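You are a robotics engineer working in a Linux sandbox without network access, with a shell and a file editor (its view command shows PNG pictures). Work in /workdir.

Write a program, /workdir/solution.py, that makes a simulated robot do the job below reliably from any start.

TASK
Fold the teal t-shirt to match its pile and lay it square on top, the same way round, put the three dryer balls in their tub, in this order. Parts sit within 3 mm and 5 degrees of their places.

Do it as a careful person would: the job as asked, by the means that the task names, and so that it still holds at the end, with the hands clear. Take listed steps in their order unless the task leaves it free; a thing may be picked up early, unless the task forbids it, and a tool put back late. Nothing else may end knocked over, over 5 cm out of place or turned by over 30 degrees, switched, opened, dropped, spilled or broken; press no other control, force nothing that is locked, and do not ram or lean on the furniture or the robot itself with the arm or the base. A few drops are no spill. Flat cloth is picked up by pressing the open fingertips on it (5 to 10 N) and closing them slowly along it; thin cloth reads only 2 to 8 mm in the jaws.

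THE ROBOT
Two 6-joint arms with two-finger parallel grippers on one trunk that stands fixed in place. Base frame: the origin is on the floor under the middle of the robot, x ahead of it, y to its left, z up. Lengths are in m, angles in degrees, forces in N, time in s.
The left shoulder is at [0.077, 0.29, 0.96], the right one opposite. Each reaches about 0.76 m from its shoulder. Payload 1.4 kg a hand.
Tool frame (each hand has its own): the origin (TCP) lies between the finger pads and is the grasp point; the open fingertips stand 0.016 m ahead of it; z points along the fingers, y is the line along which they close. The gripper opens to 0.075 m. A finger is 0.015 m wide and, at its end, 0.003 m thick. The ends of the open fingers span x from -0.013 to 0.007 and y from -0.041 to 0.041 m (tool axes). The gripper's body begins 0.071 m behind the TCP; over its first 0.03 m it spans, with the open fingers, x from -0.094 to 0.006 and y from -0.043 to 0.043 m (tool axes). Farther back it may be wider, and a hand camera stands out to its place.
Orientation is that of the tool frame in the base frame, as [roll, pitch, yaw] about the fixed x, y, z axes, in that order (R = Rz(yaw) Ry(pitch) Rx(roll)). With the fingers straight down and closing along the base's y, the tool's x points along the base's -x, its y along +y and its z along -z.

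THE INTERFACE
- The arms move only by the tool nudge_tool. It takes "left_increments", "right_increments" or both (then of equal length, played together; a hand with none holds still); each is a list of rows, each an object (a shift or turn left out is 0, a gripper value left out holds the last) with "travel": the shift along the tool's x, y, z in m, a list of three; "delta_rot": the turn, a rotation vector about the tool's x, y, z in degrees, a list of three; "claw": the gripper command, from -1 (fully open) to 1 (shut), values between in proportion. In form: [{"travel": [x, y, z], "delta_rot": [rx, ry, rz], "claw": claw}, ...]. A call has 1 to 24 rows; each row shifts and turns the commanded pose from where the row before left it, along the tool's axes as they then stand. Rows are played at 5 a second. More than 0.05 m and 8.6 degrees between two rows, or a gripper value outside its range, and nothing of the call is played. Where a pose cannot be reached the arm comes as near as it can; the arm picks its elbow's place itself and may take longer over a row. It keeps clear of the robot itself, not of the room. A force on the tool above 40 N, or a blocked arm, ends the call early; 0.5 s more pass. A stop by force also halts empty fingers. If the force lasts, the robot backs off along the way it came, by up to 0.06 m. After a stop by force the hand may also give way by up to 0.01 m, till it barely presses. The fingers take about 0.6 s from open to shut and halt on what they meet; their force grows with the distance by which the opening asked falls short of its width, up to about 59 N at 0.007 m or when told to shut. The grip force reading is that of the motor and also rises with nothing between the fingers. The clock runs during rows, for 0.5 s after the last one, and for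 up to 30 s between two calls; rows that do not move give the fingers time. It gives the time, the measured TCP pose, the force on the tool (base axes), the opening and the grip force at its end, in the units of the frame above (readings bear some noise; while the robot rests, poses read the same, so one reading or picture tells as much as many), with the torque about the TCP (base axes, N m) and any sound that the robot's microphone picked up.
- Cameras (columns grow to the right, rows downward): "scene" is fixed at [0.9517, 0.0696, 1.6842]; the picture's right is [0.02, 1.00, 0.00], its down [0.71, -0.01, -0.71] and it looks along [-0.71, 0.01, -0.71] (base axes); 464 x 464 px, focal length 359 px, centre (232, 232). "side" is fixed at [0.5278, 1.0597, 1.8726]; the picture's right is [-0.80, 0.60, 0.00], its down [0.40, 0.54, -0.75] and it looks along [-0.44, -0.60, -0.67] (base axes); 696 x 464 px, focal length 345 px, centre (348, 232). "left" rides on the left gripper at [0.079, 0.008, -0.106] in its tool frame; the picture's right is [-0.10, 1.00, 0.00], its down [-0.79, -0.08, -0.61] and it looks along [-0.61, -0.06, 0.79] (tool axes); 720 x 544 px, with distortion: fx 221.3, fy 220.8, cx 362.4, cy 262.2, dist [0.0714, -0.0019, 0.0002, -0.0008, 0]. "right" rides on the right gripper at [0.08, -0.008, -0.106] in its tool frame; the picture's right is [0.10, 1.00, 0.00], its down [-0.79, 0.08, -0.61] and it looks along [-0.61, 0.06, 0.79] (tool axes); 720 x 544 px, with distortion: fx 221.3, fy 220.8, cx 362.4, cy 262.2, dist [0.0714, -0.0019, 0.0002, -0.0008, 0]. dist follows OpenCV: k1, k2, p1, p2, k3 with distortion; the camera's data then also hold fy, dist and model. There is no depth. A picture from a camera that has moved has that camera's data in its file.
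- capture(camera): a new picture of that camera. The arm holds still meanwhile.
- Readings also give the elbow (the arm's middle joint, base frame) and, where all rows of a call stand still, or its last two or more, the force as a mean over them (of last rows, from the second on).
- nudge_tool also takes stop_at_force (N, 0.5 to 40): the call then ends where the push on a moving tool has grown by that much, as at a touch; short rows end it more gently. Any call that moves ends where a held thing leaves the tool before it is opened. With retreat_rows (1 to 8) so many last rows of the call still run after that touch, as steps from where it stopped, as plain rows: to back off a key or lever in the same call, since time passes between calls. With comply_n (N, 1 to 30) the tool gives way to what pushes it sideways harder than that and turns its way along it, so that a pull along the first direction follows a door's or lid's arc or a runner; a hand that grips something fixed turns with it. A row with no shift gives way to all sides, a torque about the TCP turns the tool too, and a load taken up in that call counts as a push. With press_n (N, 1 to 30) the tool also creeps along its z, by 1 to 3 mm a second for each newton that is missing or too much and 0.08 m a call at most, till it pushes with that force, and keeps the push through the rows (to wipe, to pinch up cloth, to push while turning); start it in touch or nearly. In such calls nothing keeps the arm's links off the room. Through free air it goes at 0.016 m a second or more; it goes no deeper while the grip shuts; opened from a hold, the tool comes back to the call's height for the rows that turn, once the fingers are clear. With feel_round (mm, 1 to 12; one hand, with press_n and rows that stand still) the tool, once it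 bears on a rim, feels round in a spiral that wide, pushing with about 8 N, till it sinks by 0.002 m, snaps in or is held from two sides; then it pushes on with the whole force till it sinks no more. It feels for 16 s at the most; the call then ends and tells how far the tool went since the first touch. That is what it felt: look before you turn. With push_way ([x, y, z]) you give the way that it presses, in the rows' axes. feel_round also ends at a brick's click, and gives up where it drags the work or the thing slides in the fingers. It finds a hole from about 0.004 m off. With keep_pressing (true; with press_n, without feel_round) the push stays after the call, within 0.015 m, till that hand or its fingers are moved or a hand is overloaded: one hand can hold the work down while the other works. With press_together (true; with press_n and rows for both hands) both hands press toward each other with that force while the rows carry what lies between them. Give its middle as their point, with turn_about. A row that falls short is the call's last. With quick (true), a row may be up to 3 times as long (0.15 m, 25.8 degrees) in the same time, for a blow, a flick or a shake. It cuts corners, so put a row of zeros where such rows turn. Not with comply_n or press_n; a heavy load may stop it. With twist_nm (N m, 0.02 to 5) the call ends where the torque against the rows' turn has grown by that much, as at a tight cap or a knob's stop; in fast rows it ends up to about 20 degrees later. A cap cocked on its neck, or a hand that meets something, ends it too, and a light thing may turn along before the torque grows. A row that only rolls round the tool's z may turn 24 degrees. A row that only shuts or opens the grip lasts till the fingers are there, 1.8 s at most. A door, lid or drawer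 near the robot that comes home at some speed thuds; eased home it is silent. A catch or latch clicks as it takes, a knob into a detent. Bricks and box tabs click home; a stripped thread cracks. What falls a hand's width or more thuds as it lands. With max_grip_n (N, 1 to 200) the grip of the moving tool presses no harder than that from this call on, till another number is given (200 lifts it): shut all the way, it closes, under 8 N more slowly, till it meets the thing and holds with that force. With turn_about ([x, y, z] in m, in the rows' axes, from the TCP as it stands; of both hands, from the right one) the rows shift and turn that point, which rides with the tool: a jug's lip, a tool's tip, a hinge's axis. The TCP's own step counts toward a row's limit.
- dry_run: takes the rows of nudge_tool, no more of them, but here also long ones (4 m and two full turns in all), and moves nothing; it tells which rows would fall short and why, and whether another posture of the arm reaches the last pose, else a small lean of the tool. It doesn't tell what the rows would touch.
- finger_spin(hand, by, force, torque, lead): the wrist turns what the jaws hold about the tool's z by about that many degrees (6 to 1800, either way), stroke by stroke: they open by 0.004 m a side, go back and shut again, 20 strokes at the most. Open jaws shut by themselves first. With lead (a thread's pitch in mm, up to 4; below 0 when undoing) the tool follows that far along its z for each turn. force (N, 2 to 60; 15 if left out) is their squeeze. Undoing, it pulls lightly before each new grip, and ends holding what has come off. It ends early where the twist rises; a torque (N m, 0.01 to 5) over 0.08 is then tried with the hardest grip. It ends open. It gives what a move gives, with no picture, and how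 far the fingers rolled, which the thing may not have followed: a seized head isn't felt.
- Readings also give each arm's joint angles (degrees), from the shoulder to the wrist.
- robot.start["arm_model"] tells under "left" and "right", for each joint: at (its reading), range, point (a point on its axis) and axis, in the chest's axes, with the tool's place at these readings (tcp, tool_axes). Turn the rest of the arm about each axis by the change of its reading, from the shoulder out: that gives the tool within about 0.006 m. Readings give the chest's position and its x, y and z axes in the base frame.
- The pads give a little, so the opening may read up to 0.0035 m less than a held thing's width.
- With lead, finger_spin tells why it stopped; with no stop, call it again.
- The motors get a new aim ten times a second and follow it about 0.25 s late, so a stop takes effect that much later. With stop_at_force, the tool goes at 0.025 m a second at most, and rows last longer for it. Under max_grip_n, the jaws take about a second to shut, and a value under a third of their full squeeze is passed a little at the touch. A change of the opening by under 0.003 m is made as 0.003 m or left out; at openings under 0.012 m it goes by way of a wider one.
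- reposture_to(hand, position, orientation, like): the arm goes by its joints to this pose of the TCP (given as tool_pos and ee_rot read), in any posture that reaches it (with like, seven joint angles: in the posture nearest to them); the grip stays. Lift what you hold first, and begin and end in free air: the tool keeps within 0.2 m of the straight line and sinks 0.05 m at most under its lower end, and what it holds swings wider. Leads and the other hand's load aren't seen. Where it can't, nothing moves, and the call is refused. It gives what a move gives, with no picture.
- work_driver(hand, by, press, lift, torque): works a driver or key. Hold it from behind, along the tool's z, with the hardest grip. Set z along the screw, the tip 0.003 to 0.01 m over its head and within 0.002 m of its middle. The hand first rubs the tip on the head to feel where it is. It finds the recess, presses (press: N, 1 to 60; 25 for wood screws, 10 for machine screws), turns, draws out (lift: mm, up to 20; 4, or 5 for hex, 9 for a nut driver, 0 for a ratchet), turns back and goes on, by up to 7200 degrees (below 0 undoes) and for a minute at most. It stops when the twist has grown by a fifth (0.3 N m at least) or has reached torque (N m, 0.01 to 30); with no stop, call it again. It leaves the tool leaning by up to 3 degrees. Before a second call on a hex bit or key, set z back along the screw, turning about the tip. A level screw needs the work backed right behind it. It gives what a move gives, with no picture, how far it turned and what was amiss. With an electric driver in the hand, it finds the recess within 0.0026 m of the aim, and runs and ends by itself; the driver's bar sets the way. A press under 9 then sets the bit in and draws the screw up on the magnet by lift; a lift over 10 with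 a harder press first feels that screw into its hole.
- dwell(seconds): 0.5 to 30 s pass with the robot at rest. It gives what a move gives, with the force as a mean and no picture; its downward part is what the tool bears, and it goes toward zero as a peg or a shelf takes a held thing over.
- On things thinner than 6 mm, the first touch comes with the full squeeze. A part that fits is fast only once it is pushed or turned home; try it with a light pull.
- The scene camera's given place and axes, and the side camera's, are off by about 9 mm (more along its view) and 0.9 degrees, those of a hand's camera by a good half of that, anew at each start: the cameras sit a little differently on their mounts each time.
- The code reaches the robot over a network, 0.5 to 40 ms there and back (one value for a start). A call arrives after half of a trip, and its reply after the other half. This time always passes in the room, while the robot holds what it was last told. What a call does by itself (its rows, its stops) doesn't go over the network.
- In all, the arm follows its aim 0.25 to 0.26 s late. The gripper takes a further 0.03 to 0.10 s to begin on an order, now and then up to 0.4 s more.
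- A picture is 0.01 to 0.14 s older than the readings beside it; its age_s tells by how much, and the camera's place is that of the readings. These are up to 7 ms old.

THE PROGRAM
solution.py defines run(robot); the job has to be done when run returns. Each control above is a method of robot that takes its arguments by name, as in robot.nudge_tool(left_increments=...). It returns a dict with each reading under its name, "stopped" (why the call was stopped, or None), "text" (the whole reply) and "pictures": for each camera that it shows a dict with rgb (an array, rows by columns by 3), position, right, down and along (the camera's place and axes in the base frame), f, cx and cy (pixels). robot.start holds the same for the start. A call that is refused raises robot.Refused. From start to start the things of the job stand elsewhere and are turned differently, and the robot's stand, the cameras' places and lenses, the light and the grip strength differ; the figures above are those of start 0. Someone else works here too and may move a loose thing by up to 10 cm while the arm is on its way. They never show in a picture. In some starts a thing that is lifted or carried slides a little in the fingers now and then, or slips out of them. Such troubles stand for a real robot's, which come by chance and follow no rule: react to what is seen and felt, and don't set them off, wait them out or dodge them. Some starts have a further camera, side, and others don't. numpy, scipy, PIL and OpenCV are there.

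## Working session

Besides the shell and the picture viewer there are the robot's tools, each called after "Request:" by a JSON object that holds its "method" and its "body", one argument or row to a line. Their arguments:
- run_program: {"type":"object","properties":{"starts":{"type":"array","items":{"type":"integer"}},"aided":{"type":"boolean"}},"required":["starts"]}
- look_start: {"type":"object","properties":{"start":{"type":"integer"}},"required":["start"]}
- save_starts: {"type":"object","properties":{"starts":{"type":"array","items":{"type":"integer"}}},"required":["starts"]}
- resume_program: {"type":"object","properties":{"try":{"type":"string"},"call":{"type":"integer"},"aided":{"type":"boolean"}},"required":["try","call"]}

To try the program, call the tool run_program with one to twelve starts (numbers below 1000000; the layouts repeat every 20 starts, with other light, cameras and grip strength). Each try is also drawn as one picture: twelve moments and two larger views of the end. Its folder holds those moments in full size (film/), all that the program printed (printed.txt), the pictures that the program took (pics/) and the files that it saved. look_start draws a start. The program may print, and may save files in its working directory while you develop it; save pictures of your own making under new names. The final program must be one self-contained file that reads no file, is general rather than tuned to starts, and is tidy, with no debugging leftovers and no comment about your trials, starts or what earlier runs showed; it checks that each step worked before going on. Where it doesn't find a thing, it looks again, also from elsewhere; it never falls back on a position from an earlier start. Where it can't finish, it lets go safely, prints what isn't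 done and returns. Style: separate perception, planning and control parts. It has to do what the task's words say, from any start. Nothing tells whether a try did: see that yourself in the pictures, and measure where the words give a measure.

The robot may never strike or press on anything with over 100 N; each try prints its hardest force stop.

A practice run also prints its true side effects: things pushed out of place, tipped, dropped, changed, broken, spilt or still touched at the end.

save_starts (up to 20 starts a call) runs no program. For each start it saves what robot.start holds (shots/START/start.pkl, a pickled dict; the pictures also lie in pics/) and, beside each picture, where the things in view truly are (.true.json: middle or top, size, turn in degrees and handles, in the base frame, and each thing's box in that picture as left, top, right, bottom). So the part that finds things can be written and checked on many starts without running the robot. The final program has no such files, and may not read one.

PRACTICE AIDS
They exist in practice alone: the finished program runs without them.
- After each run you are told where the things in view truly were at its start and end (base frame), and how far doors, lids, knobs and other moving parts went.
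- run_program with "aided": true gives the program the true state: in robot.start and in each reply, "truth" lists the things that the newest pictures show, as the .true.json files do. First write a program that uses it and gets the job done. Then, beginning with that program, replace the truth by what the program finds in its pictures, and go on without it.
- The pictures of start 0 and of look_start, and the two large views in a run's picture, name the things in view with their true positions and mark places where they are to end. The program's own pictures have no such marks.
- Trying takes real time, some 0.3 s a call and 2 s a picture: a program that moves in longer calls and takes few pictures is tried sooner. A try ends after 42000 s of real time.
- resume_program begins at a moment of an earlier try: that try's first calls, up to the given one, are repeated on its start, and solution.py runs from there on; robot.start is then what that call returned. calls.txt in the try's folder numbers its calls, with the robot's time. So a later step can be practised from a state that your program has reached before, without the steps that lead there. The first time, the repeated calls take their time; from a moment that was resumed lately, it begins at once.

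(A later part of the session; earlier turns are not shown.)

```bash
cd /workdir; cat tools/mock.py tools/mockrun.py tools/harness.py tools/build.py tools/offline.py tools/tops.py
```

```text
"""Offline stand-in for the robot: kinematics, one-layer cloth, flat renderer. exec after src."""
from scipy.spatial import Delaunay
import scipy.sparse as sp
M_HALF=np.array([(0,0),(0.165,0),(0.165,0.27),(0.215,0.25),(0.26,0.343),(0.15,0.42),(0.07,0.45),(0.04,0.437),(0,0.433)])
M_POLY=np.vstack([M_HALF,(M_HALF[1:-1]*[-1,1])[::-1]])
class MockCloth:
    def __init__(s,rng):
        pts=[]
        for a,b in zip(M_POLY,np.roll(M_POLY,-1,0)):
            n=max(1,round(np.linalg.norm(b-a)/0.022)); pts+=list(a+(b-a)*np.arange(n)[:,None]/n)
        c=M_POLY.astype(np.float32)
        for j,v in enumerate(np.arange(0.019,0.45,0.019)):
            for u in np.arange(-0.264,0.27,0.022)+0.011*(j%2):
                if cv2.pointPolygonTest(c,(u,v),True)>0.012: pts.append((u,v))
        s.uv=uv=np.array(pts); T=Delaunay(uv).simplices
        e1,e2=uv[T[:,1]]-uv[T[:,0]],uv[T[:,2]]-uv[T[:,0]]; ar=e1[:,0]*e2[:,1]-e1[:,1]*e2[:,0]
        s.T=T=T[np.array([cv2.pointPolygonTest(c,tuple(uv[t].mean(0)),True)>0 for t in T])&(ar>1e-6)]
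        E={}
        for t in T:
            for i in range(3): E.setdefault(tuple(sorted((t[i],t[(i+1)%3]))),[]).append(t[(i+2)%3])
        e=np.array(list(E)); n=len(uv); s.n=n
        s.D=sp.csr_matrix((np.r_[np.ones(len(e)),-np.ones(len(e))],(np.r_[0:len(e),0:len(e)],np.r_[e[:,0],e[:,1]])),(len(e),n)); s.Dt=s.D.T.tocsr()
        s.rest=np.linalg.norm(s.D@uv,axis=1); s.k=120.; B=np.zeros((n,n))
        for (a,b),o in E.items():
            if len(o)==2:
                idx=[a,b,*o]; w=np.linalg.svd(np.vstack([uv[idx].T,np.ones(4)*0.02]))[2][-1]; B[np.ix_(idx,idx)]+=np.outer(w,w)
        s.B=sp.csr_matrix(700*B); s.pins={}
        s.v=np.zeros((n,3)); s.landed=np.zeros(n); s.t=0; s.pile=None; s.quiet=0; s.r=np.zeros((n,3))
        s.corners=[np.linalg.norm(uv-q,axis=1).argmin() for q in ((-0.165,0),(0.165,0),(0.26,0.343),(-0.26,0.343))]; s.neck=np.linalg.norm(uv-(0,0.433),axis=1).argmin()
        m=uv[T].mean(1); s.duck=(np.hypot(m[:,0]/0.045,(m[:,1]-0.235)/0.04)<1)
    def put(s,at_,ang,up):
        q=(s.uv-[0,0.225])*[1 if up else -1,1]; w=way_of(ang); s.x=np.c_[at_+q[:,1:]*w-q[:,:1]*left_of(w),np.full(s.n,0.742)]
    def heap(s,rng,at_):
        R=Rotation.random(random_state=rng.integers(1e6)); w=way_of(rng.uniform(0,360)); q=(s.uv-[0,0.225])@np.c_[w,left_of(w)]
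        s.x=np.c_[at_[0]+0.03*np.sin(q[:,0]*25),at_[1]+q[:,0],1.1+q[:,1]]; i=rng.integers(s.n); s.pins={'h':np.array([i])}; p=s.x[i].copy(); top=np.r_[at_,1.35]
        for k in range(400): s.step({'h':p+(top-p)*min(1,k/80)-[0,0,0.55*max(0,k-200)/200]})
        s.pins={}
        for k in range(60): s.step({})
        s.x[:,:2]+=at_-s.x[:,:2].mean(0)
    def factor(s): pass
    def floor(s,x):
        f=np.where((x[:,0]>0.22)&(abs(x[:,1])<0.6)&(x[:,2]>0.715),0.742,0.0)
        if s.pile is not None:
            l=abs(s.pile.local(x)); f=np.where((l[:,0]<s.pile.length/2+0.005)&(l[:,1]<s.pile.width/2+0.005)&(x[:,2]>0.76),0.783,f)
        return f
    def step(s,targets,dt=0.01):
        s.t+=dt; n=10; h=dt/n; x=s.x; v=s.v; f=s.floor(x); pv={k:(targets[k]-x[i])/dt for k,i in s.pins.items()}
        for it in range(n):
            d=s.D@x; l=np.sqrt((d*d).sum(1))+1e-9; dv=s.D@v; rate=(dv*d).sum(1)/l
            a=-(s.Dt@(d*((3e5*np.clip(l-s.rest,-0.0006,0.01)+60*rate)/l)[:,None]))-s.B@(x+0.004*v)-1.2*v; a[:,2]-=9.81; v+=a*h
            push=np.maximum(np.minimum(f-x[:,2],0)/h-v[:,2],0); v[:,2]+=push; v[:,:2]*=np.maximum(0,1-0.7*push/(np.hypot(v[:,0],v[:,1])+1e-12))[:,None]
            for k,i in s.pins.items(): v[i]=pv[k]
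            x+=v*h
        x[:,2]=np.maximum(x[:,2],f); side=(x[:,2]<0.715)&(x[:,0]>0.218); x[side,0]=0.218; v[side,0]=0; s.landed[x[:,2]>f+0.012]=s.t
class MockRobot:
    class Refused(Exception): pass
    def __init__(s,seed,state='heap',slips=()):
        s.rng=rng=np.random.default_rng(seed); s.t=0; s.awake=0; s.cloth=c=MockCloth(rng); s.warn=[]; s.film=[]; s.slips=list(slips); s.calls=0
        s.pile=c.pile=Box(np.array([rng.uniform(0.368,0.427),rng.uniform(-0.388,-0.365)]),way_of(rng.uniform(-7,8)),0.228,0.202,0.781)
        if state=='heap': c.heap(rng,np.array([0.42,0.21]))
        else: c.put(np.array([0.45,0.19]),180+rng.uniform(-4,4),state=='up')
        s.balls=[np.array(b) for b in ((0.55,-0.11,0.773),(0.535,-0.19,0.773),(0.47,-0.13,0.773))]; s.tub=np.array([0.675,-0.15]); s.held={}
        s.cmd={'left':[np.array([0.306,0.137,0.986]),attitude()],'right':[np.array([0.254,-0.477,0.985]),attitude()]}; s.w={h:0.075 for h in HANDS}; s.claw={h:-1 for h in HANDS}
        s.pos={h:s.cmd[h][0].copy() for h in HANDS}; s.still=9; u,v=np.meshgrid(np.arange(720)+0.5,np.arange(544)+0.5)
        K=np.array([[221.3,0,362.4],[0,220.8,262.2],[0,0,1]]); s.dist=[0.0714,-0.0019,0,0,0]
        s.flat=np.c_[cv2.undistortPoints(np.c_[u.ravel(),v.ravel()].reshape(-1,1,2),K,np.array(s.dist)).reshape(-1,2),np.ones(u.size)].astype(np.float32)
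        s.start=s.read(); s.start['pictures']={h:s.render(h) for h in HANDS}
    def say(s,m):
        if m not in [w[1] for w in s.warn[-6:]]: s.warn.append((round(s.t,1),m))
    def truth(s):
        c=s.cloth; return [dict(name='teal t-shirt',own_corners=c.x[c.corners].round(3).tolist(),neck=c.x[c.neck].round(3).tolist(),centre=c.x.mean(0).round(3).tolist(),lies_open=0,top_z=0.75)]+[dict(name='dryer ball',centre=b.tolist()) for b in s.balls]+[dict(name='folded teal t-shirt',centre=[*s.pile.middle,0.771],yaw=heading_of(s.pile.way)-90,size=[0.215,0.244,0.021])]
    def read(s,stopped=None,text=''):
        r=dict(t=round(s.t,2),stopped=stopped,text=text,pictures={},truth=s.truth())
        for h in HANDS: r.update({h+'_tool_pos':s.pos[h].round(4).tolist(),h+'_ee_rot':s.cmd[h][1].as_euler('xyz',degrees=True).tolist(),h+'_gripper_width':s.w[h],h+'_force':(600*(s.pos[h]-s.cmd[h][0])).tolist(),h+'_finger_force':0})
        return r
    def tip(s,h): return s.pos[h]+fingertip_offset(s.cmd[h][1].as_matrix())
    def settle(s):
        for h in HANDS:
            p,R=s.cmd[h]; s.pos[h]=p.copy(); t=s.tip(h); l=abs(s.pile.local(t)); fl=0.781 if l[0]<0.114 and l[1]<0.101 else 0.741 if t[0]>0.22 else 0
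            if fl-t[2]>0.03: s.say(h+' presses hard')
            s.pos[h][2]+=max(0,fl-t[2])
        c=s.cloth
        if len(c.pins)==2:
            g=np.linalg.norm(c.uv[c.pins['left']][:,None]-c.uv[c.pins['right']],axis=-1).min()*1.04; d=s.tip('left')-s.tip('right'); ex=np.linalg.norm(d)-g
            if ex>0: s.pos['left']-=unit(d)*ex/2; s.pos['right']+=unit(d)*ex/2
            if ex>0.05: s.say('overstretched')
        S={h:hand_spheres(s.pos[h],s.cmd[h][1].as_matrix()) for h in HANDS}; r=HAND_SPHERES[:,3]
        if (np.linalg.norm(S['left'][:,None]-S['right'],axis=-1)-r[:,None]-r).min()<0: s.say('hands meet')
        for h in HANDS:
            l=abs(s.pile.local(S[h])); fl=np.where((l[:,0]<0.13)&(l[:,1]<0.12),0.781,np.where(S[h][:,0]>0.2,0.74,0))
            if (S[h][:,2]-r<fl).any(): s.say(h+' body on table/pile')
            for i,b in enumerate(s.balls):
                if s.held.get(h)!=i and min((np.linalg.norm(S[h]-b,axis=1)-r).min(),np.linalg.norm(s.tip(h)-b)+(1 if s.w[h]>0.055 else 0))<0.025: s.say(h+' hits ball')
            o=OTHER[h]; w=S[o][-1]; el=(SHOULDER[o]+w)/2+[0,0,np.sqrt(max(0.26**2-(distance(w,SHOULDER[o])/2)**2,0))]
            arm=np.vstack([np.linspace(SHOULDER[o],el,6),np.linspace(el,w,6)])
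            if (np.linalg.norm(S[h][:,None]-arm,axis=-1)-r[:,None]).min()<0.045: s.say(h+' hand meets other arm')
            if h in s.held: s.balls[s.held[h]]=s.pos[h].copy()
    def run_for(s,secs,before=None):
        s.settle(); c=s.cloth; now={h:s.tip(h) for h in HANDS}; before=before or now; n=round(secs/0.01)
        for i in range(n):
            s.t+=0.01; s.still=0 if c.pins else s.still+0.01
            if s.still<1.0:
                s.awake+=0.01; c.step({h:before[h]+(now[h]-before[h])*(i+1)/n for h in c.pins})
        if c.pins:
            for b in s.balls:
                if np.linalg.norm(c.x-b,axis=1).min()<0.025: s.say('cloth on ball')
    def jaw(s,h,claw):
        want=(1-claw)/2*0.075; c=s.cloth; old=s.w[h]
        if want>old+0.002:
            if h in c.pins: del c.pins[h]; c.factor()
            if h in s.held: b=s.balls[s.held.pop(h)]; b[2]=0.776
            s.w[h]=want
        elif want<old and h not in c.pins and h not in s.held:
            s.w[h]=want; t=s.tip(h); j=s.cmd[h][1].apply([0,1,0]); d=c.x-t; a=d@j; side=np.linalg.norm((d-a[:,None]*j)[:,:2],axis=1)
            for i,b in enumerate(s.balls):
                if distance(b,s.pos[h])<0.018 and want<0.045: s.held[h]=i; s.w[h]=0.0485
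            got=np.flatnonzero((abs(a)<old/2+0.004)&(side<0.0125)&(d[:,2]>-0.005)&(d[:,2]<0.06))
            if want<0.004 and len(got):
                c.pins[h]=got; c.factor(); s.w[h]=0.004; s.drag={**getattr(s,'drag',{}),h:c.x[got].mean(0)}; return True
    def nudge_tool(s,left_increments=None,right_increments=None,quick=False,**o):
        rows={h:r for h,r in zip(HANDS,(left_increments,right_increments)) if r}; n={len(r) for r in rows.values()}; s.calls+=1
        if len(n)!=1 or not 1<=max(n)<=24: raise s.Refused('row count')
        for r in sum(rows.values(),[]):
            if np.linalg.norm(r.get('travel',0))>0.05*(3 if quick else 1) or np.linalg.norm(r.get('delta_rot',0))>8.6*(3 if quick else 1) or abs(r.get('claw',0))>1: raise s.Refused(f'row too long {r}')
        for i in range(max(n)):
            before={h:s.tip(h) for h in HANDS}; secs=0.2
            for h in rows:
                r=rows[h][i]; p,R=s.cmd[h]; p=p+R.apply(r.get('travel',[0,0,0])); R=R*Rotation.from_rotvec(r.get('delta_rot',[0,0,0]),degrees=True)
                if reach_margin(h,p,R.as_matrix())<-2.5: s.say(f'{h} out of reach {p.round(2)}'); s.run_for(0.5); return s.read(None,'out of reach')
                s.cmd[h]=[p,R]
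                if 'claw' in r:
                    if s.jaw(h,r['claw']): before[h]=s.drag[h]
                    if 'travel' not in r: secs=1.8 if r['claw']>0.9 else 0.8
            s.run_for(secs,before)
            if s.slips and s.awake>s.slips[0] and s.cloth.pins and min(s.pos[h][2] for h in s.cloth.pins)>0.8:
                s.slips.pop(0); h=s.rng.choice(list(s.cloth.pins)); del s.cloth.pins[h]; s.cloth.factor(); s.w[h]=0.0; s.say('SLIP '+h)
                s.run_for(0.5); return s.read('the held thing left the tool')
        s.run_for(0.5); return s.read()
    def dwell(s,seconds): s.run_for(seconds); return s.read()
    def top(s,g,lo=0,hi=9):
        c=s.cloth; im=np.zeros(g.shape+(3,),np.uint8); P=((c.x[:,:2]-g.low)[:,::-1]/g.step*8).astype(np.int32); z=c.x[c.T,2].mean(1)
        e1,e2=c.x[c.T[:,1]]-c.x[c.T[:,0]],c.x[c.T[:,2]]-c.x[c.T[:,0]]; up=e1[:,0]*e2[:,1]-e1[:,1]*e2[:,0]>0
        for i in np.argsort(c.landed[c.T].mean(1)+z*0.01):
            if lo<z[i]<hi: cv2.fillConvexPoly(im,P[c.T[i]],(245,245,245) if up[i] and c.duck[i] else (70,170,160) if up[i] else (50,130,122),shift=3)
        return im
    def layers(s):
        g=WORK_AREA; P=g.points(0)[...,:2]; x,y=P[...,0],P[...,1]; A=np.full(g.shape+(3,),(130,128,128),np.uint8); A[(x>0.22)&(x<0.84)&(abs(y)<0.6)]=(222,182,128)
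        A[(x>0.425)&(x<0.755)&(y>-0.23)&(y<-0.07)]=(200,192,168); A[np.hypot(x-0.71,y+0.4)<0.11]=(170,70,60)
        t=s.top(g,0.6,0.775); A[t.any(-1)]=t[t.any(-1)]
        B=np.zeros_like(A); B[g.paint(s.pile.corners())]=(70,170,160); B[np.linalg.norm(P-s.pile.place(-0.085,0),axis=-1)<0.028]=245
        t=s.top(g,0.775,0.82); B[t.any(-1)]=t[t.any(-1)]; B[(abs(x-s.tub[0])<0.07)&(abs(y-s.tub[1])<0.065)]=(225,225,225)
        return A,B
    def render(s,h):
        p,R=s.pos[h],s.cmd[h][1]; k=1 if h=='left' else -1; pos=p+R.apply([0.079,0.008*k,-0.106]); al=unit([-0.61,-0.06*k,0.79]); ri=unit([-0.1*k,1,0]); ri=unit(ri-al*(ri@al)); ax=R.apply(np.array([ri,np.cross(al,ri),al]))
        rays=s.flat@ax.astype(np.float32); im=np.full((544,720,3),(120,128,150),np.uint8); g=WORK_AREA
        for layer,z in zip(s.layers(),(0.742,0.782)):
            t=np.where(rays[:,2]<-0.02,(z-pos[2])/np.minimum(rays[:,2],-0.02),99); q=((pos[:2]+rays[:,:2]*t[:,None]-g.low)/g.step).reshape(544,720,2).astype(np.float32)
            o=cv2.remap(layer,q[...,1],q[...,0],cv2.INTER_NEAREST); im[o.any(-1)]=o[o.any(-1)]
        un=rays/np.linalg.norm(rays,axis=1,keepdims=True)
        for b in s.balls: d=b-pos; im[((un@d)>np.sqrt(max(d@d-0.0235**2,0))).reshape(544,720)]=(95,55,140)
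        pic=dict(rgb=im,position=pos.tolist(),right=ax[0].tolist(),down=ax[1].tolist(),along=ax[2].tolist(),f=221.3,fy=220.8,cx=362.4,cy=262.2,dist=s.dist,age_s=0.05)
        for tip,side in zip(View(pic,p,R,s.w[h]).fingertips(),(-1,1)): cv2.fillPoly(im,[np.round(tip+np.array([(0,0),(120,120),(120,320),(-10,320)])*(side,1)).astype(np.int32)],(25,25,25))
        pic['rgb']=cv2.GaussianBlur(im,(0,0),0.8); return pic
    def snap(s,label=''):
        A,B=s.layers(); A[B.any(-1)]=B[B.any(-1)]; t=s.top(WORK_AREA,0.82); A[t.any(-1)]=t[t.any(-1)]//2+90
        for h in HANDS: cv2.circle(A,tuple(int(q) for q in WORK_AREA.cell(s.tip(h))[::-1]),5,(255,0,0) if h=='left' else (0,0,255),-1 if s.w[h]<0.02 else 1)
        for b in s.balls: cv2.circle(A,tuple(int(q) for q in WORK_AREA.cell(b)[::-1]),12,(95,55,140),-1)
        if not s.film or np.abs(s.last-s.cloth.x).max()>0.02 or label: s.film.append((np.ascontiguousarray(A[::-1,::-1,::-1][20:,30:-60]),f'{s.t:.0f} {label}')); s.last=s.cloth.x.copy()
    def capture(s,camera):
        s.snap()
        return dict(stopped=None,text='taken',truth=s.truth(),pictures={camera:s.render(camera if camera in HANDS else 'left')})
"mockrun.py exp|final N [N..]: run on the mock, film in view/m<N>.png"
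import sys,os
exec(open('/workdir/tools/offline.py').read()); exec(open('/workdir/tools/mock.py').read()); exec(open('/workdir/tools/harness.py').read())
find_tilt=lambda v,g,d:Rotation.identity()
if sys.argv[1]!='final': exec(compile(open(f'/workdir/exp/{sys.argv[1]}.py').read(),sys.argv[1],'exec'))
for n in map(int,sys.argv[2:]):
    d=f'/tmp/mock/m_start{n}'; os.makedirs(d,exist_ok=True); os.chdir(d); t=time.time()
    r=MockRobot(n,os.environ.get('STATE','heap'),[float(x) for x in os.environ.get('SLIPS','').split()])
    moves=[]; _m=Arms.move
    def rec(s,paths,*a,**k): moves.append(({h:[(np.array(q[0]).tolist(),q[1].as_quat().tolist()) if isinstance(q,tuple) else q.tolist() for q in p] for h,p in paths.items()},a,k,sys._getframe(2).f_code.co_name)); return _m(s,paths,*a,**k)
    Arms.move=rec; run(r); Arms.move=_m; r.snap('end'); pickle.dump(moves,open('moves.pkl','wb'))
    print(n,'real %.0f sim %.0f awake %.0f'%(time.time()-t,r.t,r.awake),r.warn)
    if os.path.exists('notes.txt'): os.system("grep -A14 -E 'Traceback' notes.txt; grep TROUBLE notes.txt")
    mont([f for f,_ in r.film],6,f'/workdir/view/m{n}.png',0.45,[l for _,l in r.film])
import os, sys, time, pickle, traceback
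class Late(BaseException): pass
class Logged:
    "records every call in log.pkl"
    def __init__(s,robot,minutes=None):
        s.robot=robot; s.start=robot.start; s.Refused=robot.Refused; s.n=0; s.t0=time.time(); s.minutes=minutes
        s.truth=robot.start.get('truth'); s.now=robot.start.get('t',0); s.f=open('log.pkl','wb'); s.txt=open('notes.txt','w')
        tag=os.path.basename(os.getcwd()); s.number=int(tag.split('start')[1].split('_')[0]) if 'start' in tag else 0
        s.dump({'name':'start',**{a:b for a,b in robot.start.items() if a!='pictures'}})
    def dump(s,e): pickle.dump(e,s.f); s.f.flush()
    def note(s,*a): print(f'{s.n} t={s.now:.0f}',*a,file=s.txt,flush=True)
    def thing(s,name): return [t for t in s.truth if t['name']==name]
    def __getattr__(s,name):
        def call(**k):
            if s.minutes and time.time()-s.t0>60*s.minutes: s.minutes=None; raise Late()
            t=time.time(); r=getattr(s.robot,name)(**k); s.n+=1
            e={a:b for a,b in r.items() if a!='pictures'}; f=sys._getframe(1); st=[]
            while f and len(st)<8: st.append(f.f_code.co_name); f=f.f_back
            e.update(name=name,args=k,real=time.time()-t,n=s.n,stack=st[::-1])
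            if name=='capture': e['cam']={a:b for a,b in r['pictures'][k['camera']].items() if a!='rgb'}
            if r.get('truth'): s.truth=r['truth']
            s.now=r.get('t',s.now); s.dump(e); return r
        return call
"""build.py [exp file]: src/*.py (+ dev harness + experiment) -> solution.py"""
import sys,glob
t=''.join(open(f).read() for f in sorted(glob.glob('/workdir/src/*.py')))
if len(sys.argv)>1:
    t+='\n\n'+open('/workdir/tools/harness.py').read()
    for f in sys.argv[1:]: t+='\n\n'+open(f).read()
open('/workdir/solution.py','w').write(t); compile(t,'solution.py','exec'); print(len(t.split('\n')),'lines')
"offline access to logged runs, with the current src"
import sys,glob,pickle,os,time; sys.path.insert(0,'/workdir/tools')
exec(compile(''.join(open(f).read() for f in sorted(glob.glob('/workdir/src/*.py'))),'src','exec'))
from mont import mont
np.set_printoptions(precision=3,suppress=True,linewidth=200)
def load(d):
    L=[]; f=open(d+'/log.pkl','rb')
    while True:
        try: L.append(pickle.load(f))
        except Exception: return L
def raw_views(d,hand=None):
    out=[]; last=None; F=iter(sorted([f for f in glob.glob(d+'/pics/*.png') if '/000_' not in f],key=lambda f:int(os.path.basename(f).split('_')[0])))
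    for e in load(d):
        if e['name']=='capture': f=next(F)
        if 'left_tool_pos' in e: last=e
        if e['name']=='capture' and e['args']['camera'] in HANDS and hand in(None,e['args']['camera']):
            h=e['args']['camera']; pic=dict(e['cam'],rgb=cv2.imread(f)[:,:,::-1])
            v=View(pic,np.array(last[h+'_tool_pos']),Rotation.from_euler('xyz',last[h+'_ee_rot'],degrees=True),last[h+'_gripper_width']); v.hand=h; v.n=e['n']; v.stack=e['stack']; v.truth=e.get('truth'); out.append(v)
    return out
def views(d,ncal=4):
    eyes=Eyes(None,None); V=raw_views(d)
    for h in HANDS:
        W=[v for v in V if v.hand==h]; eyes.calibrate(h,W[:ncal])
        for v in W[ncal:]:
            v.correct(eyes.mount_error[h],find_tilt(v,Rotation.from_rotvec(eyes.arm_swing(h,v).apply(eyes.usual_tilt[h])),4.0))
    return V
def show(rgb): return np.ascontiguousarray(rgb[::-1,::-1,::-1] if rgb.ndim==3 else (rgb[::-1,::-1]*255).astype(np.uint8))

def views005(st):
    d=f'/workdir/runs/005_start{st}/'; eyes=Eyes(None,None); V=[]
    for e in pickle.load(open(d+'log.pkl','rb')):
        if e['name']=='capture' and e['args']['camera'] in HANDS:
            h=e['args']['camera']; r=e['read']; v=View(dict(e['cam'],rgb=cv2.imread(d+e['file'])[:,:,::-1]),np.array(r[h+'_tool_pos']),Rotation.from_euler('xyz',r[h+'_ee_rot'],degrees=True),r[h+'_gripper_width']); v.hand=h; v.note=e['note']; V.append(v)
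    for h in HANDS:
        W=[v for v in V if v.hand==h]; eyes.calibrate(h,W[:5])
        for v in W[5:]: v.correct(eyes.mount_error[h],find_tilt(v,Rotation.from_rotvec(eyes.arm_swing(h,v).apply(eyes.usual_tilt[h])),4.0))
    return V
"tops.py out.png ncols scale dir [dir..]: every changed look at the shirt, from above, truth marked"
import sys
exec(open('/workdir/tools/offline.py').read())
def looks(d,g=Grid((0.12,-0.25),(0.78,0.62),0.002)):
    c=d+'/views.pkl'
    V=views(d,2); out=[]; last=None
    W=[v for v in V if 'look_at_shirt' in v.stack]
    for a,b in zip(W[::2],W[1::2]):
        t=[x for x in (b.truth or a.truth or []) if x['name']=='teal t-shirt']; P=np.array(t[0]['own_corners']+[t[0]['neck']]) if t else None
        if P is not None and last is not None and abs(P-last).max()<0.004: continue
        last=P; out.append((a,b,P))
    return out
if __name__=='__main__':
    g=Grid((0.12,-0.2),(0.78,0.62),0.002); ims=[]; L=[]
    for d in sys.argv[4:]:
        for a,b,P in looks(d)[1:]:
            im=show(from_above([a,b],g,0.744)[0])
            if P is not None:
                for p,s in zip(P,'HHSSN'):
                    r,c=np.array(g.shape)-1-g.cell(p); cv2.circle(im,(int(c),int(r)),3,(0,0,255),-1); cv2.putText(im,s,(int(c)+3,int(r)-3),0,0.5,(0,0,255),1)
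            ims.append(im); L.append(f"{d.split('start')[1]} n{a.n} {[s for s in a.stack if s in ('hold','sides','cross','transport','fold_over','tips')]}")
    mont(ims,int(sys.argv[2]),sys.argv[1],float(sys.argv[3]),L)
```

```bash
cd /workdir; cat exp/p1.py; ls runs; ls runs/008_start10 runs/008_start10/pics | head -60; cat runs/008_start10/notes.txt
```

```text
def dry(bot,arms,paths):
    try: rows,poses,_,q=arms.plan(paths,0.7)
    except Trouble as t: return 'IK '+str(t)
    r=bot.dry_run(**{h+'_increments':rows[h][:24] for h in rows}); return r['text'][:260].replace('\n',' | ')
def main(bot):
    arms=Arms(bot); eyes=Eyes(bot,arms)
    V=[((0.31,0.27,0.99),attitude(0,3),(0.31,-0.33,0.99),attitude(0,3)),
       ((0.42,0.22,1.07),attitude(0,22),(0.42,-0.25,1.07),attitude(0,22)),
       ((0.47,0.40,0.97),attitude(0,10),(0.55,-0.2,0.95),attitude(0,15)),
       ((0.33,0.12,1.06),attitude(0,18),(0.28,-0.4,1.06),attitude(0,18))]
    views={h:[] for h in HANDS}
    for pl,Rl,pr,Rr in V:
        arms.move({'left':[(pl,Rl)],'right':[(pr,Rr)]},rest=1)
        for h in HANDS: views[h].append(eyes.shoot(h))
        bot.note('lag',arms.lag('left').round(3),arms.lag('right').round(3))
    for h in HANDS: eyes.calibrate(h,views[h])
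    arms.move({'left':[((0.4,0.3,1.0),attitude(0,10))],'right':[((0.4,-0.3,1.0),attitude(0,10))]})
    if bot.number%4==0:
        for z in (0.77,0.85,1.0,1.2,1.3):
            for y in (-0.1,0.02,0.15,0.3):
                out=[]
                for x in (0.30,0.26,0.22,0.18):
                    for roll in (0,90,-90):
                        R=attitude(roll,0)
                        t=dry(bot,arms,{'right':[((0.36,y,max(z,0.85)),R),((x,y,z),R)]}); out.append('IK' if t[:2]=='IK' else 'body' if 'body' in t else 'short' if 'short by' in t else 'ok')
                bot.note('R',z,y,*out)
        bot.note(dry(bot,arms,{'right':[((0.4,0,0.9),attitude(0,0))]})); bot.note(dry(bot,arms,{'right':[((0.16,0,0.9),attitude(0,0))]}))
    if bot.number%4==1:
        for hl,hr,ll,lr in ((0,0,0,0),(-90,90,0,0),(-90,90,15,15),(-90,90,30,30),(-45,45,0,0),(-45,45,20,20)):
            for sep in (0.3,0.25,0.2,0.16,0.12):
                bot.note('pair',hl,hr,ll,sep,dry(bot,arms,{'left':[((0.35,0.3,0.9),attitude(hl,ll)),((0.35,0.1+sep/2,0.85),attitude(hl,ll))],'right':[((0.35,-0.1,0.9),attitude(hr,lr)),((0.35,0.1-sep/2,0.85),attitude(hr,lr))]})[:130])
        for p in ((0.28,-0.3,0.81),(0.24,-0.3,0.81),(0.4,-0.3,0.81),(0.48,-0.29,0.81),(0.45,-0.3,1.05),(0.3,-0.3,1.05)):
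            for hd in (0,-45,-90,-135): bot.note('pileL',p,hd,dry(bot,arms,{'right':[((0.4,-0.55,1.0),attitude(0,10))]*2,'left':[((0.35,-0.1,0.95),attitude(hd,0)),(p,attitude(hd,0))]})[:130])
    balls=sorted([np.array(t['centre']) for t in bot.thing('dryer ball')],key=lambda b:-b[0]); tub=np.array([0.675,-0.15])
    spots=[tub+[0.028,0],tub+[-0.025,0.029],tub+[-0.025,-0.029]]
    for k,b in enumerate(balls):
        obs=[np.r_[o,0.025] for o in balls[k+1:]]
        R=choose_attitude('right',b,None,0.75,obs)
        arms.move({'right':[(b+[0,0,0.14],R),b+[0,0,0.07]]},opening=0.075,rest=1); eyes.look('right')
        lag=arms.lag('right'); arms.move({'right':[b-lag]},0.1); bot.note('ball',k,(arms.place('right')-b).round(3))
        arms.grip(['right'],0,max_grip_n=(8,15,25)[bot.number%3]); bot.note('w',arms.opening('right'))
        s=at(spots[k],0.79); R=choose_attitude('right',s,None,0.75,obs); bot.note('R',R and R.apply([0,0,1]).round(2),R and R.apply([0,1,0]).round(2))
        arms.move({'right':[b+[0,0,0.09],(s+[0,0,0.06],R)]},0.2,rest=1); eyes.look('right'); lag=arms.lag('right')
        arms.move({'right':[s-lag]},0.1); bot.note('drop',(arms.place('right')-s).round(3),arms.opening('right'))
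        arms.grip(['right'],0.06); arms.move({'right':[s+[0,0,0.07],((0.55,-0.2,0.95),attitude(0,15))]},0.2,opening=0.075,rest=1); eyes.look('right')
    bot.capture(camera='scene')
def run(robot):
    bot=Logged(robot,12)
    try: main(bot)
    except BaseException: bot.note(traceback.format_exc()); print('failed')
    print(time.strftime('%X',time.gmtime(bot.t0)),time.strftime('%X'))
002_start1
003_start0
005_start0
005_start1
005_start10
005_start13
005_start14
005_start15
005_start17
005_start2
005_start4
005_start5
005_start6
005_start8
006_start0
006_start1
006_start2
006_start3
006_start7
006_start9
007_start11
007_start14
008_start0
008_start1
008_start10
008_start11
008_start2
008_start3
008_start4
008_start5
008_start6
008_start7
008_start8
008_start9
runs/008_start10:
calls.txt
film
film.png
log.pkl
notes.txt
pics
printed.txt
solution.py

runs/008_start10/pics:
000_left.json
000_left.png
000_right.json
000_right.png
000_scene.json
000_scene.png
000_side.json
000_side.png
002_left.json
002_left.png
003_right.json
003_right.png
005_left.json
005_left.png
006_right.json
006_right.png
019_left.json
019_left.png
021_left.json
021_left.png
024_left.json
024_left.png
030_right.json
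030_right.png
031_scene.json
031_scene.png
032_side.json
032_side.png
038_left.json
038_left.png
044_right.json
044_right.png
045_scene.json
045_scene.png
046_side.json
046_side.png
048_right.json
048_right.png
057_scene.json
057_scene.png
058_side.json
058_side.png
064_left.json
064_left.png
066_left.json
066_left.png
069_left.json
069_left.png
070_right.json
15 t=12 Table(height=np.float64(0.7394999999999999), near=np.float64(0.222), left=np.float64(0.5940000000000001), right=-0.05799999999999994) Box(middle=array([ 0.40934299, -0.37976905]), way=array([ 0.99196765, -0.12649184]), length=np.float64(0.22396602341721417), width=np.float64(0.19942969811564376), height=np.float64(0.7784)) [[0.474, -0.13, 0.772], [0.54, -0.19, 0.772], [0.556, -0.108, 0.772]]
15 t=12 == tips min 1
19 t=15 seen [[41, 29, 74], [44, 24, 74], [43, 11, 74], [36, 23, 74], [41, 19, 80]] 0.16 0.86
21 t=16 closer left [0.448 0.102] [0. 2.]
23 t=19 pinched [('left', 0.0022, [1.0, 1.0, 12.0])]
28 t=26 trail 0.463 [0.372 0.07 ]
28 t=26 trail [[36, 7, 74], [35, 23, 76], [39, 52, 77], [27, 12, 74], [31, 30, 75]] 0.43 0.794
33 t=31 closer left [0.374 0.074] [2. 4.]
35 t=34 pinched [('left', 0.002, [-1.0, 1.0, 12.0])]
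40 t=40 trail 0.526 [0.404 0.006]
40 t=40 trail [[40, 53, 76], [30, 37, 74], [40, 0, 74], [41, 15, 75], [33, 6, 76]] 0.4 0.781
42 t=42 closer right [0.406 0.006] [2. 0.]
44 t=45 pinched [('right', 0.0023, [-0.0, 3.0, 13.0]), ('left', 0.002, [-4.0, -3.0, 2.0])]
51 t=50 hung 0.561 [[36, 53, 117], [37, 31, 98], [36, -3, 117], [34, 36, 83], [35, 10, 94]] 0.17 1.188
54 t=57 == hold Sl fling min 20
58 t=60 seen [[57, 54, 75], [42, 32, 75], [58, -1, 75], [22, 37, 74], [33, 11, 74]] 0.75 0.763
58 t=60 spread truth: ov 0.90 err 0.027 dbl 1 | blind: ov 0.90 err 0.027 dbl 1 open 0.75 print 0.0000
60 t=63 closer left [0.232 0.38 ] [-14.  -6.]
61 t=63 closer right [ 0.598 -0.01 ] [6. 2.]
62 t=64 pinched []
62 t=64 TROUBLE a hand fell short of its aim
66 t=68 seen [[57, 54, 75], [42, 32, 75], [58, -2, 74], [22, 37, 74], [33, 11, 74]] 0.74 0.763
66 t=68 == hold Sl fling min 22
70 t=70 seen [[57, 54, 75], [42, 32, 75], [58, -2, 74], [22, 37, 74], [33, 11, 74]] 0.74 0.763
70 t=70 spread truth: ov 0.90 err 0.027 dbl 1 | blind: ov 0.90 err 0.027 dbl 1 open 0.74 print 0.0000
72 t=73 closer left [0.232 0.38 ] [-20.  -6.]
73 t=73 closer right [ 0.594 -0.014] [4. 0.]
74 t=74 pinched []
74 t=74 TROUBLE a hand fell short of its aim
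78 t=78 seen [[57, 54, 75], [42, 32, 75], [58, -2, 74], [22, 37, 74], [33, 11, 74]] 0.74 0.764
78 t=78 == hold Hem away min 23
82 t=80 seen [[57, 54, 75], [42, 32, 75], [58, -2, 74], [22, 37, 74], [33, 11, 74]] 0.74 0.764
82 t=80 spread truth: ov 0.90 err 0.027 dbl 1 | blind: ov 0.90 err 0.027 dbl 1 open 0.74 print 0.0000
82 t=80 pinched []
82 t=80 TROUBLE the right hand cannot pinch at [0.54 0.53]
86 t=83 seen [[57, 54, 75], [42, 32, 75], [58, -2, 74], [22, 37, 74], [33, 11, 74]] 0.74 0.764
86 t=83 == hold Hem away min 24
90 t=85 seen [[57, 54, 75], [42, 32, 75], [58, -2, 74], [22, 37, 74], [33, 11, 74]] 0.74 0.764
90 t=85 spread truth: ov 0.90 err 0.027 dbl 1 | blind: ov 0.90 err 0.027 dbl 1 open 0.74 print 0.0000
90 t=85 pinched []
90 t=85 TROUBLE the right hand cannot pinch at [0.54 0.53]
94 t=88 seen [[57, 54, 75], [42, 32, 75], [58, -2, 74], [22, 37, 74], [33, 11, 74]] 0.74 0.764
94 t=88 == hold Sh edge 0.2 min 24
98 t=91 seen [[57, 54, 75], [42, 32, 75], [58, -2, 74], [22, 37, 74], [33, 11, 74]] 0.74 0.764
98 t=91 spread truth: ov 0.90 err 0.026 dbl 1 | blind: ov 0.90 err 0.026 dbl 1 open 0.74 print 0.0000
100 t=93 closer left [0.232 0.312] [-8.  6.]
101 t=93 closer right [0.502 0.004] [-2. -2.]
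103 t=96 pinched [('right', 0.0, [0.0, 0.0, 0.0]), ('left', 0.0284, [0.0, 0.0, 0.0])]
103 t=96 TROUBLE stopped in row 1 (left hand): the force on the tool passed its limit at 67 N (the readings are from after the stop); the commanded pose is now the measured one
109 t=101 seen [[57, 54, 75], [41, 32, 75], [58, -2, 74], [22, 37, 74], [33, 11, 74]] 0.75 0.761
109 t=101 == hold Sh edge 0.2 min 26
113 t=103 seen [[57, 54, 75], [41, 32, 75], [58, -2, 74], [22, 37, 74], [33, 11, 74]] 0.75 0.761
113 t=103 spread truth: ov 0.91 err 0.026 dbl 1 | blind: ov 0.91 err 0.026 dbl 1 open 0.75 print 0.0000
115 t=106 closer left [0.228 0.324] [-8. 10.]
116 t=106 closer right [0.5   0.008] [ 0. -4.]
118 t=109 pinched [('right', 0.002, [7.0, 6.0, 12.0]), ('left', 0.0023, [17.0, -3.0, 10.0])]
124 t=113 hung 0.427 [[39, 37, 81], [37, 7, 78], [35, -8, 113], [35, 43, 120], [30, 16, 116]] 0.17 1.214
128 t=120 == hold Hem drag min 32
132 t=122 seen [[62, 34, 75], [55, 6, 74], [27, -11, 75], [23, 41, 74], [20, 14, 68]] 0.89 0.757
132 t=122 spread truth: ov 0.94 err 0.036 dbl 0 | blind: ov 0.93 err 0.048 dbl 1 open 0.89 print 0.0000
134 t=125 closer left [0.622 0.346] [ 2. -6.]
135 t=125 closer right [0.594 0.034] [6. 8.]
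137 t=128 pinched [('right', 0.0025, [9.0, 4.0, 15.0]), ('left', 0.0023, [1.0, -2.0, 9.0])]
140 t=133 == sides 10 min 37
144 t=136 seen [[67, 35, 74], [63, 6, 74], [32, -10, 75], [29, 42, 75], [21, 15, 74]] 0.96 0.763
144 t=136 spread truth: ov 0.94 err 0.028 dbl 0 | blind: ov 0.94 err 0.028 dbl 0 open 0.96 print 0.0000
146 t=139 closer right [ 0.336 -0.104] [0. 0.]
148 t=142 pinched [('right', 0.0022, [1.0, 6.0, 11.0])]
148 t=142 fold right [ 0.337 -0.078] [0.319 0.2  ]
152 t=149 TROUBLE stopped in row 1 (left hand): the arm was blocked (arm near the other arm); the commanded pose is now the measured one
153 t=150 Traceback (most recent call last):
  File "solution.py", line 1208, in main
    try: getattr(e,name)(*a); break
         ~~~~~~~~~~~~~~~^^^^
  File "solution.py", line 1167, in sides
    if k==0: s.fold_over({hs:sleeve()},side,{hs:0.103})
             ~~~~~~~~~~~^^^^^^^^^^^^^^^^^^^^^^^^^^^^^^^
  File "solution.py", line 1154, in fold_over
    s.carry([{h:paths[h][i] for h in paths} for i in range(4)],0.16,{h:s.heading(h) for h in paths}); s.let_go(); s.look()
                                                                                                                  ~~~~~~^^
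  File "solution.py", line 1098, in look
    s.cloth=s.look_at_shirt(); say_truth(s.bot,'seen'); return s.cloth
            ~~~~~~~~~~~~~~~^^
  File "solution.py", line 937, in look_at_shirt
    self.go_to_lookouts(HANDS, 0)
    ~~~~~~~~~~~~~~~~~~~^^^^^^^^^^
  File "solution.py", line 887, in go_to_lookouts
    self.arms.move({hand: [(LOOKOUTS[hand][index][0], attitude(0, LOOKOUTS[hand][index][1]))] for hand in hands},
    ~~~~~~~~~~~~~~^^^^^^^^^^^^^^^^^^^^^^^^^^^^^^^^^^^^^^^^^^^^^^^^^^^^^^^^^^^^^^^^^^^^^^^^^^^^^^^^^^^^^^^^^^^^^^^
                   0.7, opening=FULL_OPENING, rest=1)
                   ^^^^^^^^^^^^^^^^^^^^^^^^^^^^^^^^^^
  File "solution.py", line 839, in move
    self.send({hand: rows[hand][first:first + 24] for hand in rows}, **options)
    ~~~~~~~~~^^^^^^^^^^^^^^^^^^^^^^^^^^^^^^^^^^^^^^^^^^^^^^^^^^^^^^^^^^^^^^^^^^
  File "solution.py", line 859, in send
    raise Trouble(self.reading["stopped"] or "a hand fell short of its aim")
<run_path>.Trouble: stopped in row 1 (left hand): the arm was blocked (arm near the other arm); the commanded pose is now the measured one

During handling of the above exception, another exception occurred:

Traceback (most recent call last):
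  File "solution.py", line 1219, in run
    try: main(bot)
         ~~~~^^^^^
  File "solution.py", line 1216, in main
    elif name!='tips': e.look()
                       ~~~~~~^^
  File "solution.py", line 1098, in look
    s.cloth=s.look_at_shirt(); say_truth(s.bot,'seen'); return s.cloth
            ~~~~~~~~~~~~~~~^^
  File "solution.py", line 937, in look_at_shirt
    self.go_to_lookouts(HANDS, 0)
    ~~~~~~~~~~~~~~~~~~~^^^^^^^^^^
  File "solution.py", line 887, in go_to_lookouts
    self.arms.move({hand: [(LOOKOUTS[hand][index][0], attitude(0, LOOKOUTS[hand][index][1]))] for hand in hands},
    ~~~~~~~~~~~~~~^^^^^^^^^^^^^^^^^^^^^^^^^^^^^^^^^^^^^^^^^^^^^^^^^^^^^^^^^^^^^^^^^^^^^^^^^^^^^^^^^^^^^^^^^^^^^^^
  File "solution.py", line 839, in move
    self.send({hand: rows[hand][first:first + 24] for hand in rows}, **options)
    ~~~~~~~~~^^^^^^^^^^^^^^^^^^^^^^^^^^^^^^^^^^^^^^^^^^^^^^^^^^^^^^^^^^^^^^^^^^
  File "solution.py", line 859, in send
    raise Trouble(self.reading["stopped"] or "a hand fell short of its aim")
<run_path>.Trouble: stopped in row 1 (left hand): the arm was blocked (arm near the other arm); the commanded pose is now the measured one
```

```bash
cd /workdir; ls view | tail -50; python tools/tops.py view/t1.png 4 0.8 runs/008_start10 runs/008_start6 runs/008_start0 runs/008_start1
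```

```text
a.png
a10.png
a4.png
all.png
b.png
m0.png
m1.png
m10.png
m11.png
m2.png
m3.png
m4.png
m5.png
m6.png
m7.png
m8.png
m9.png
```

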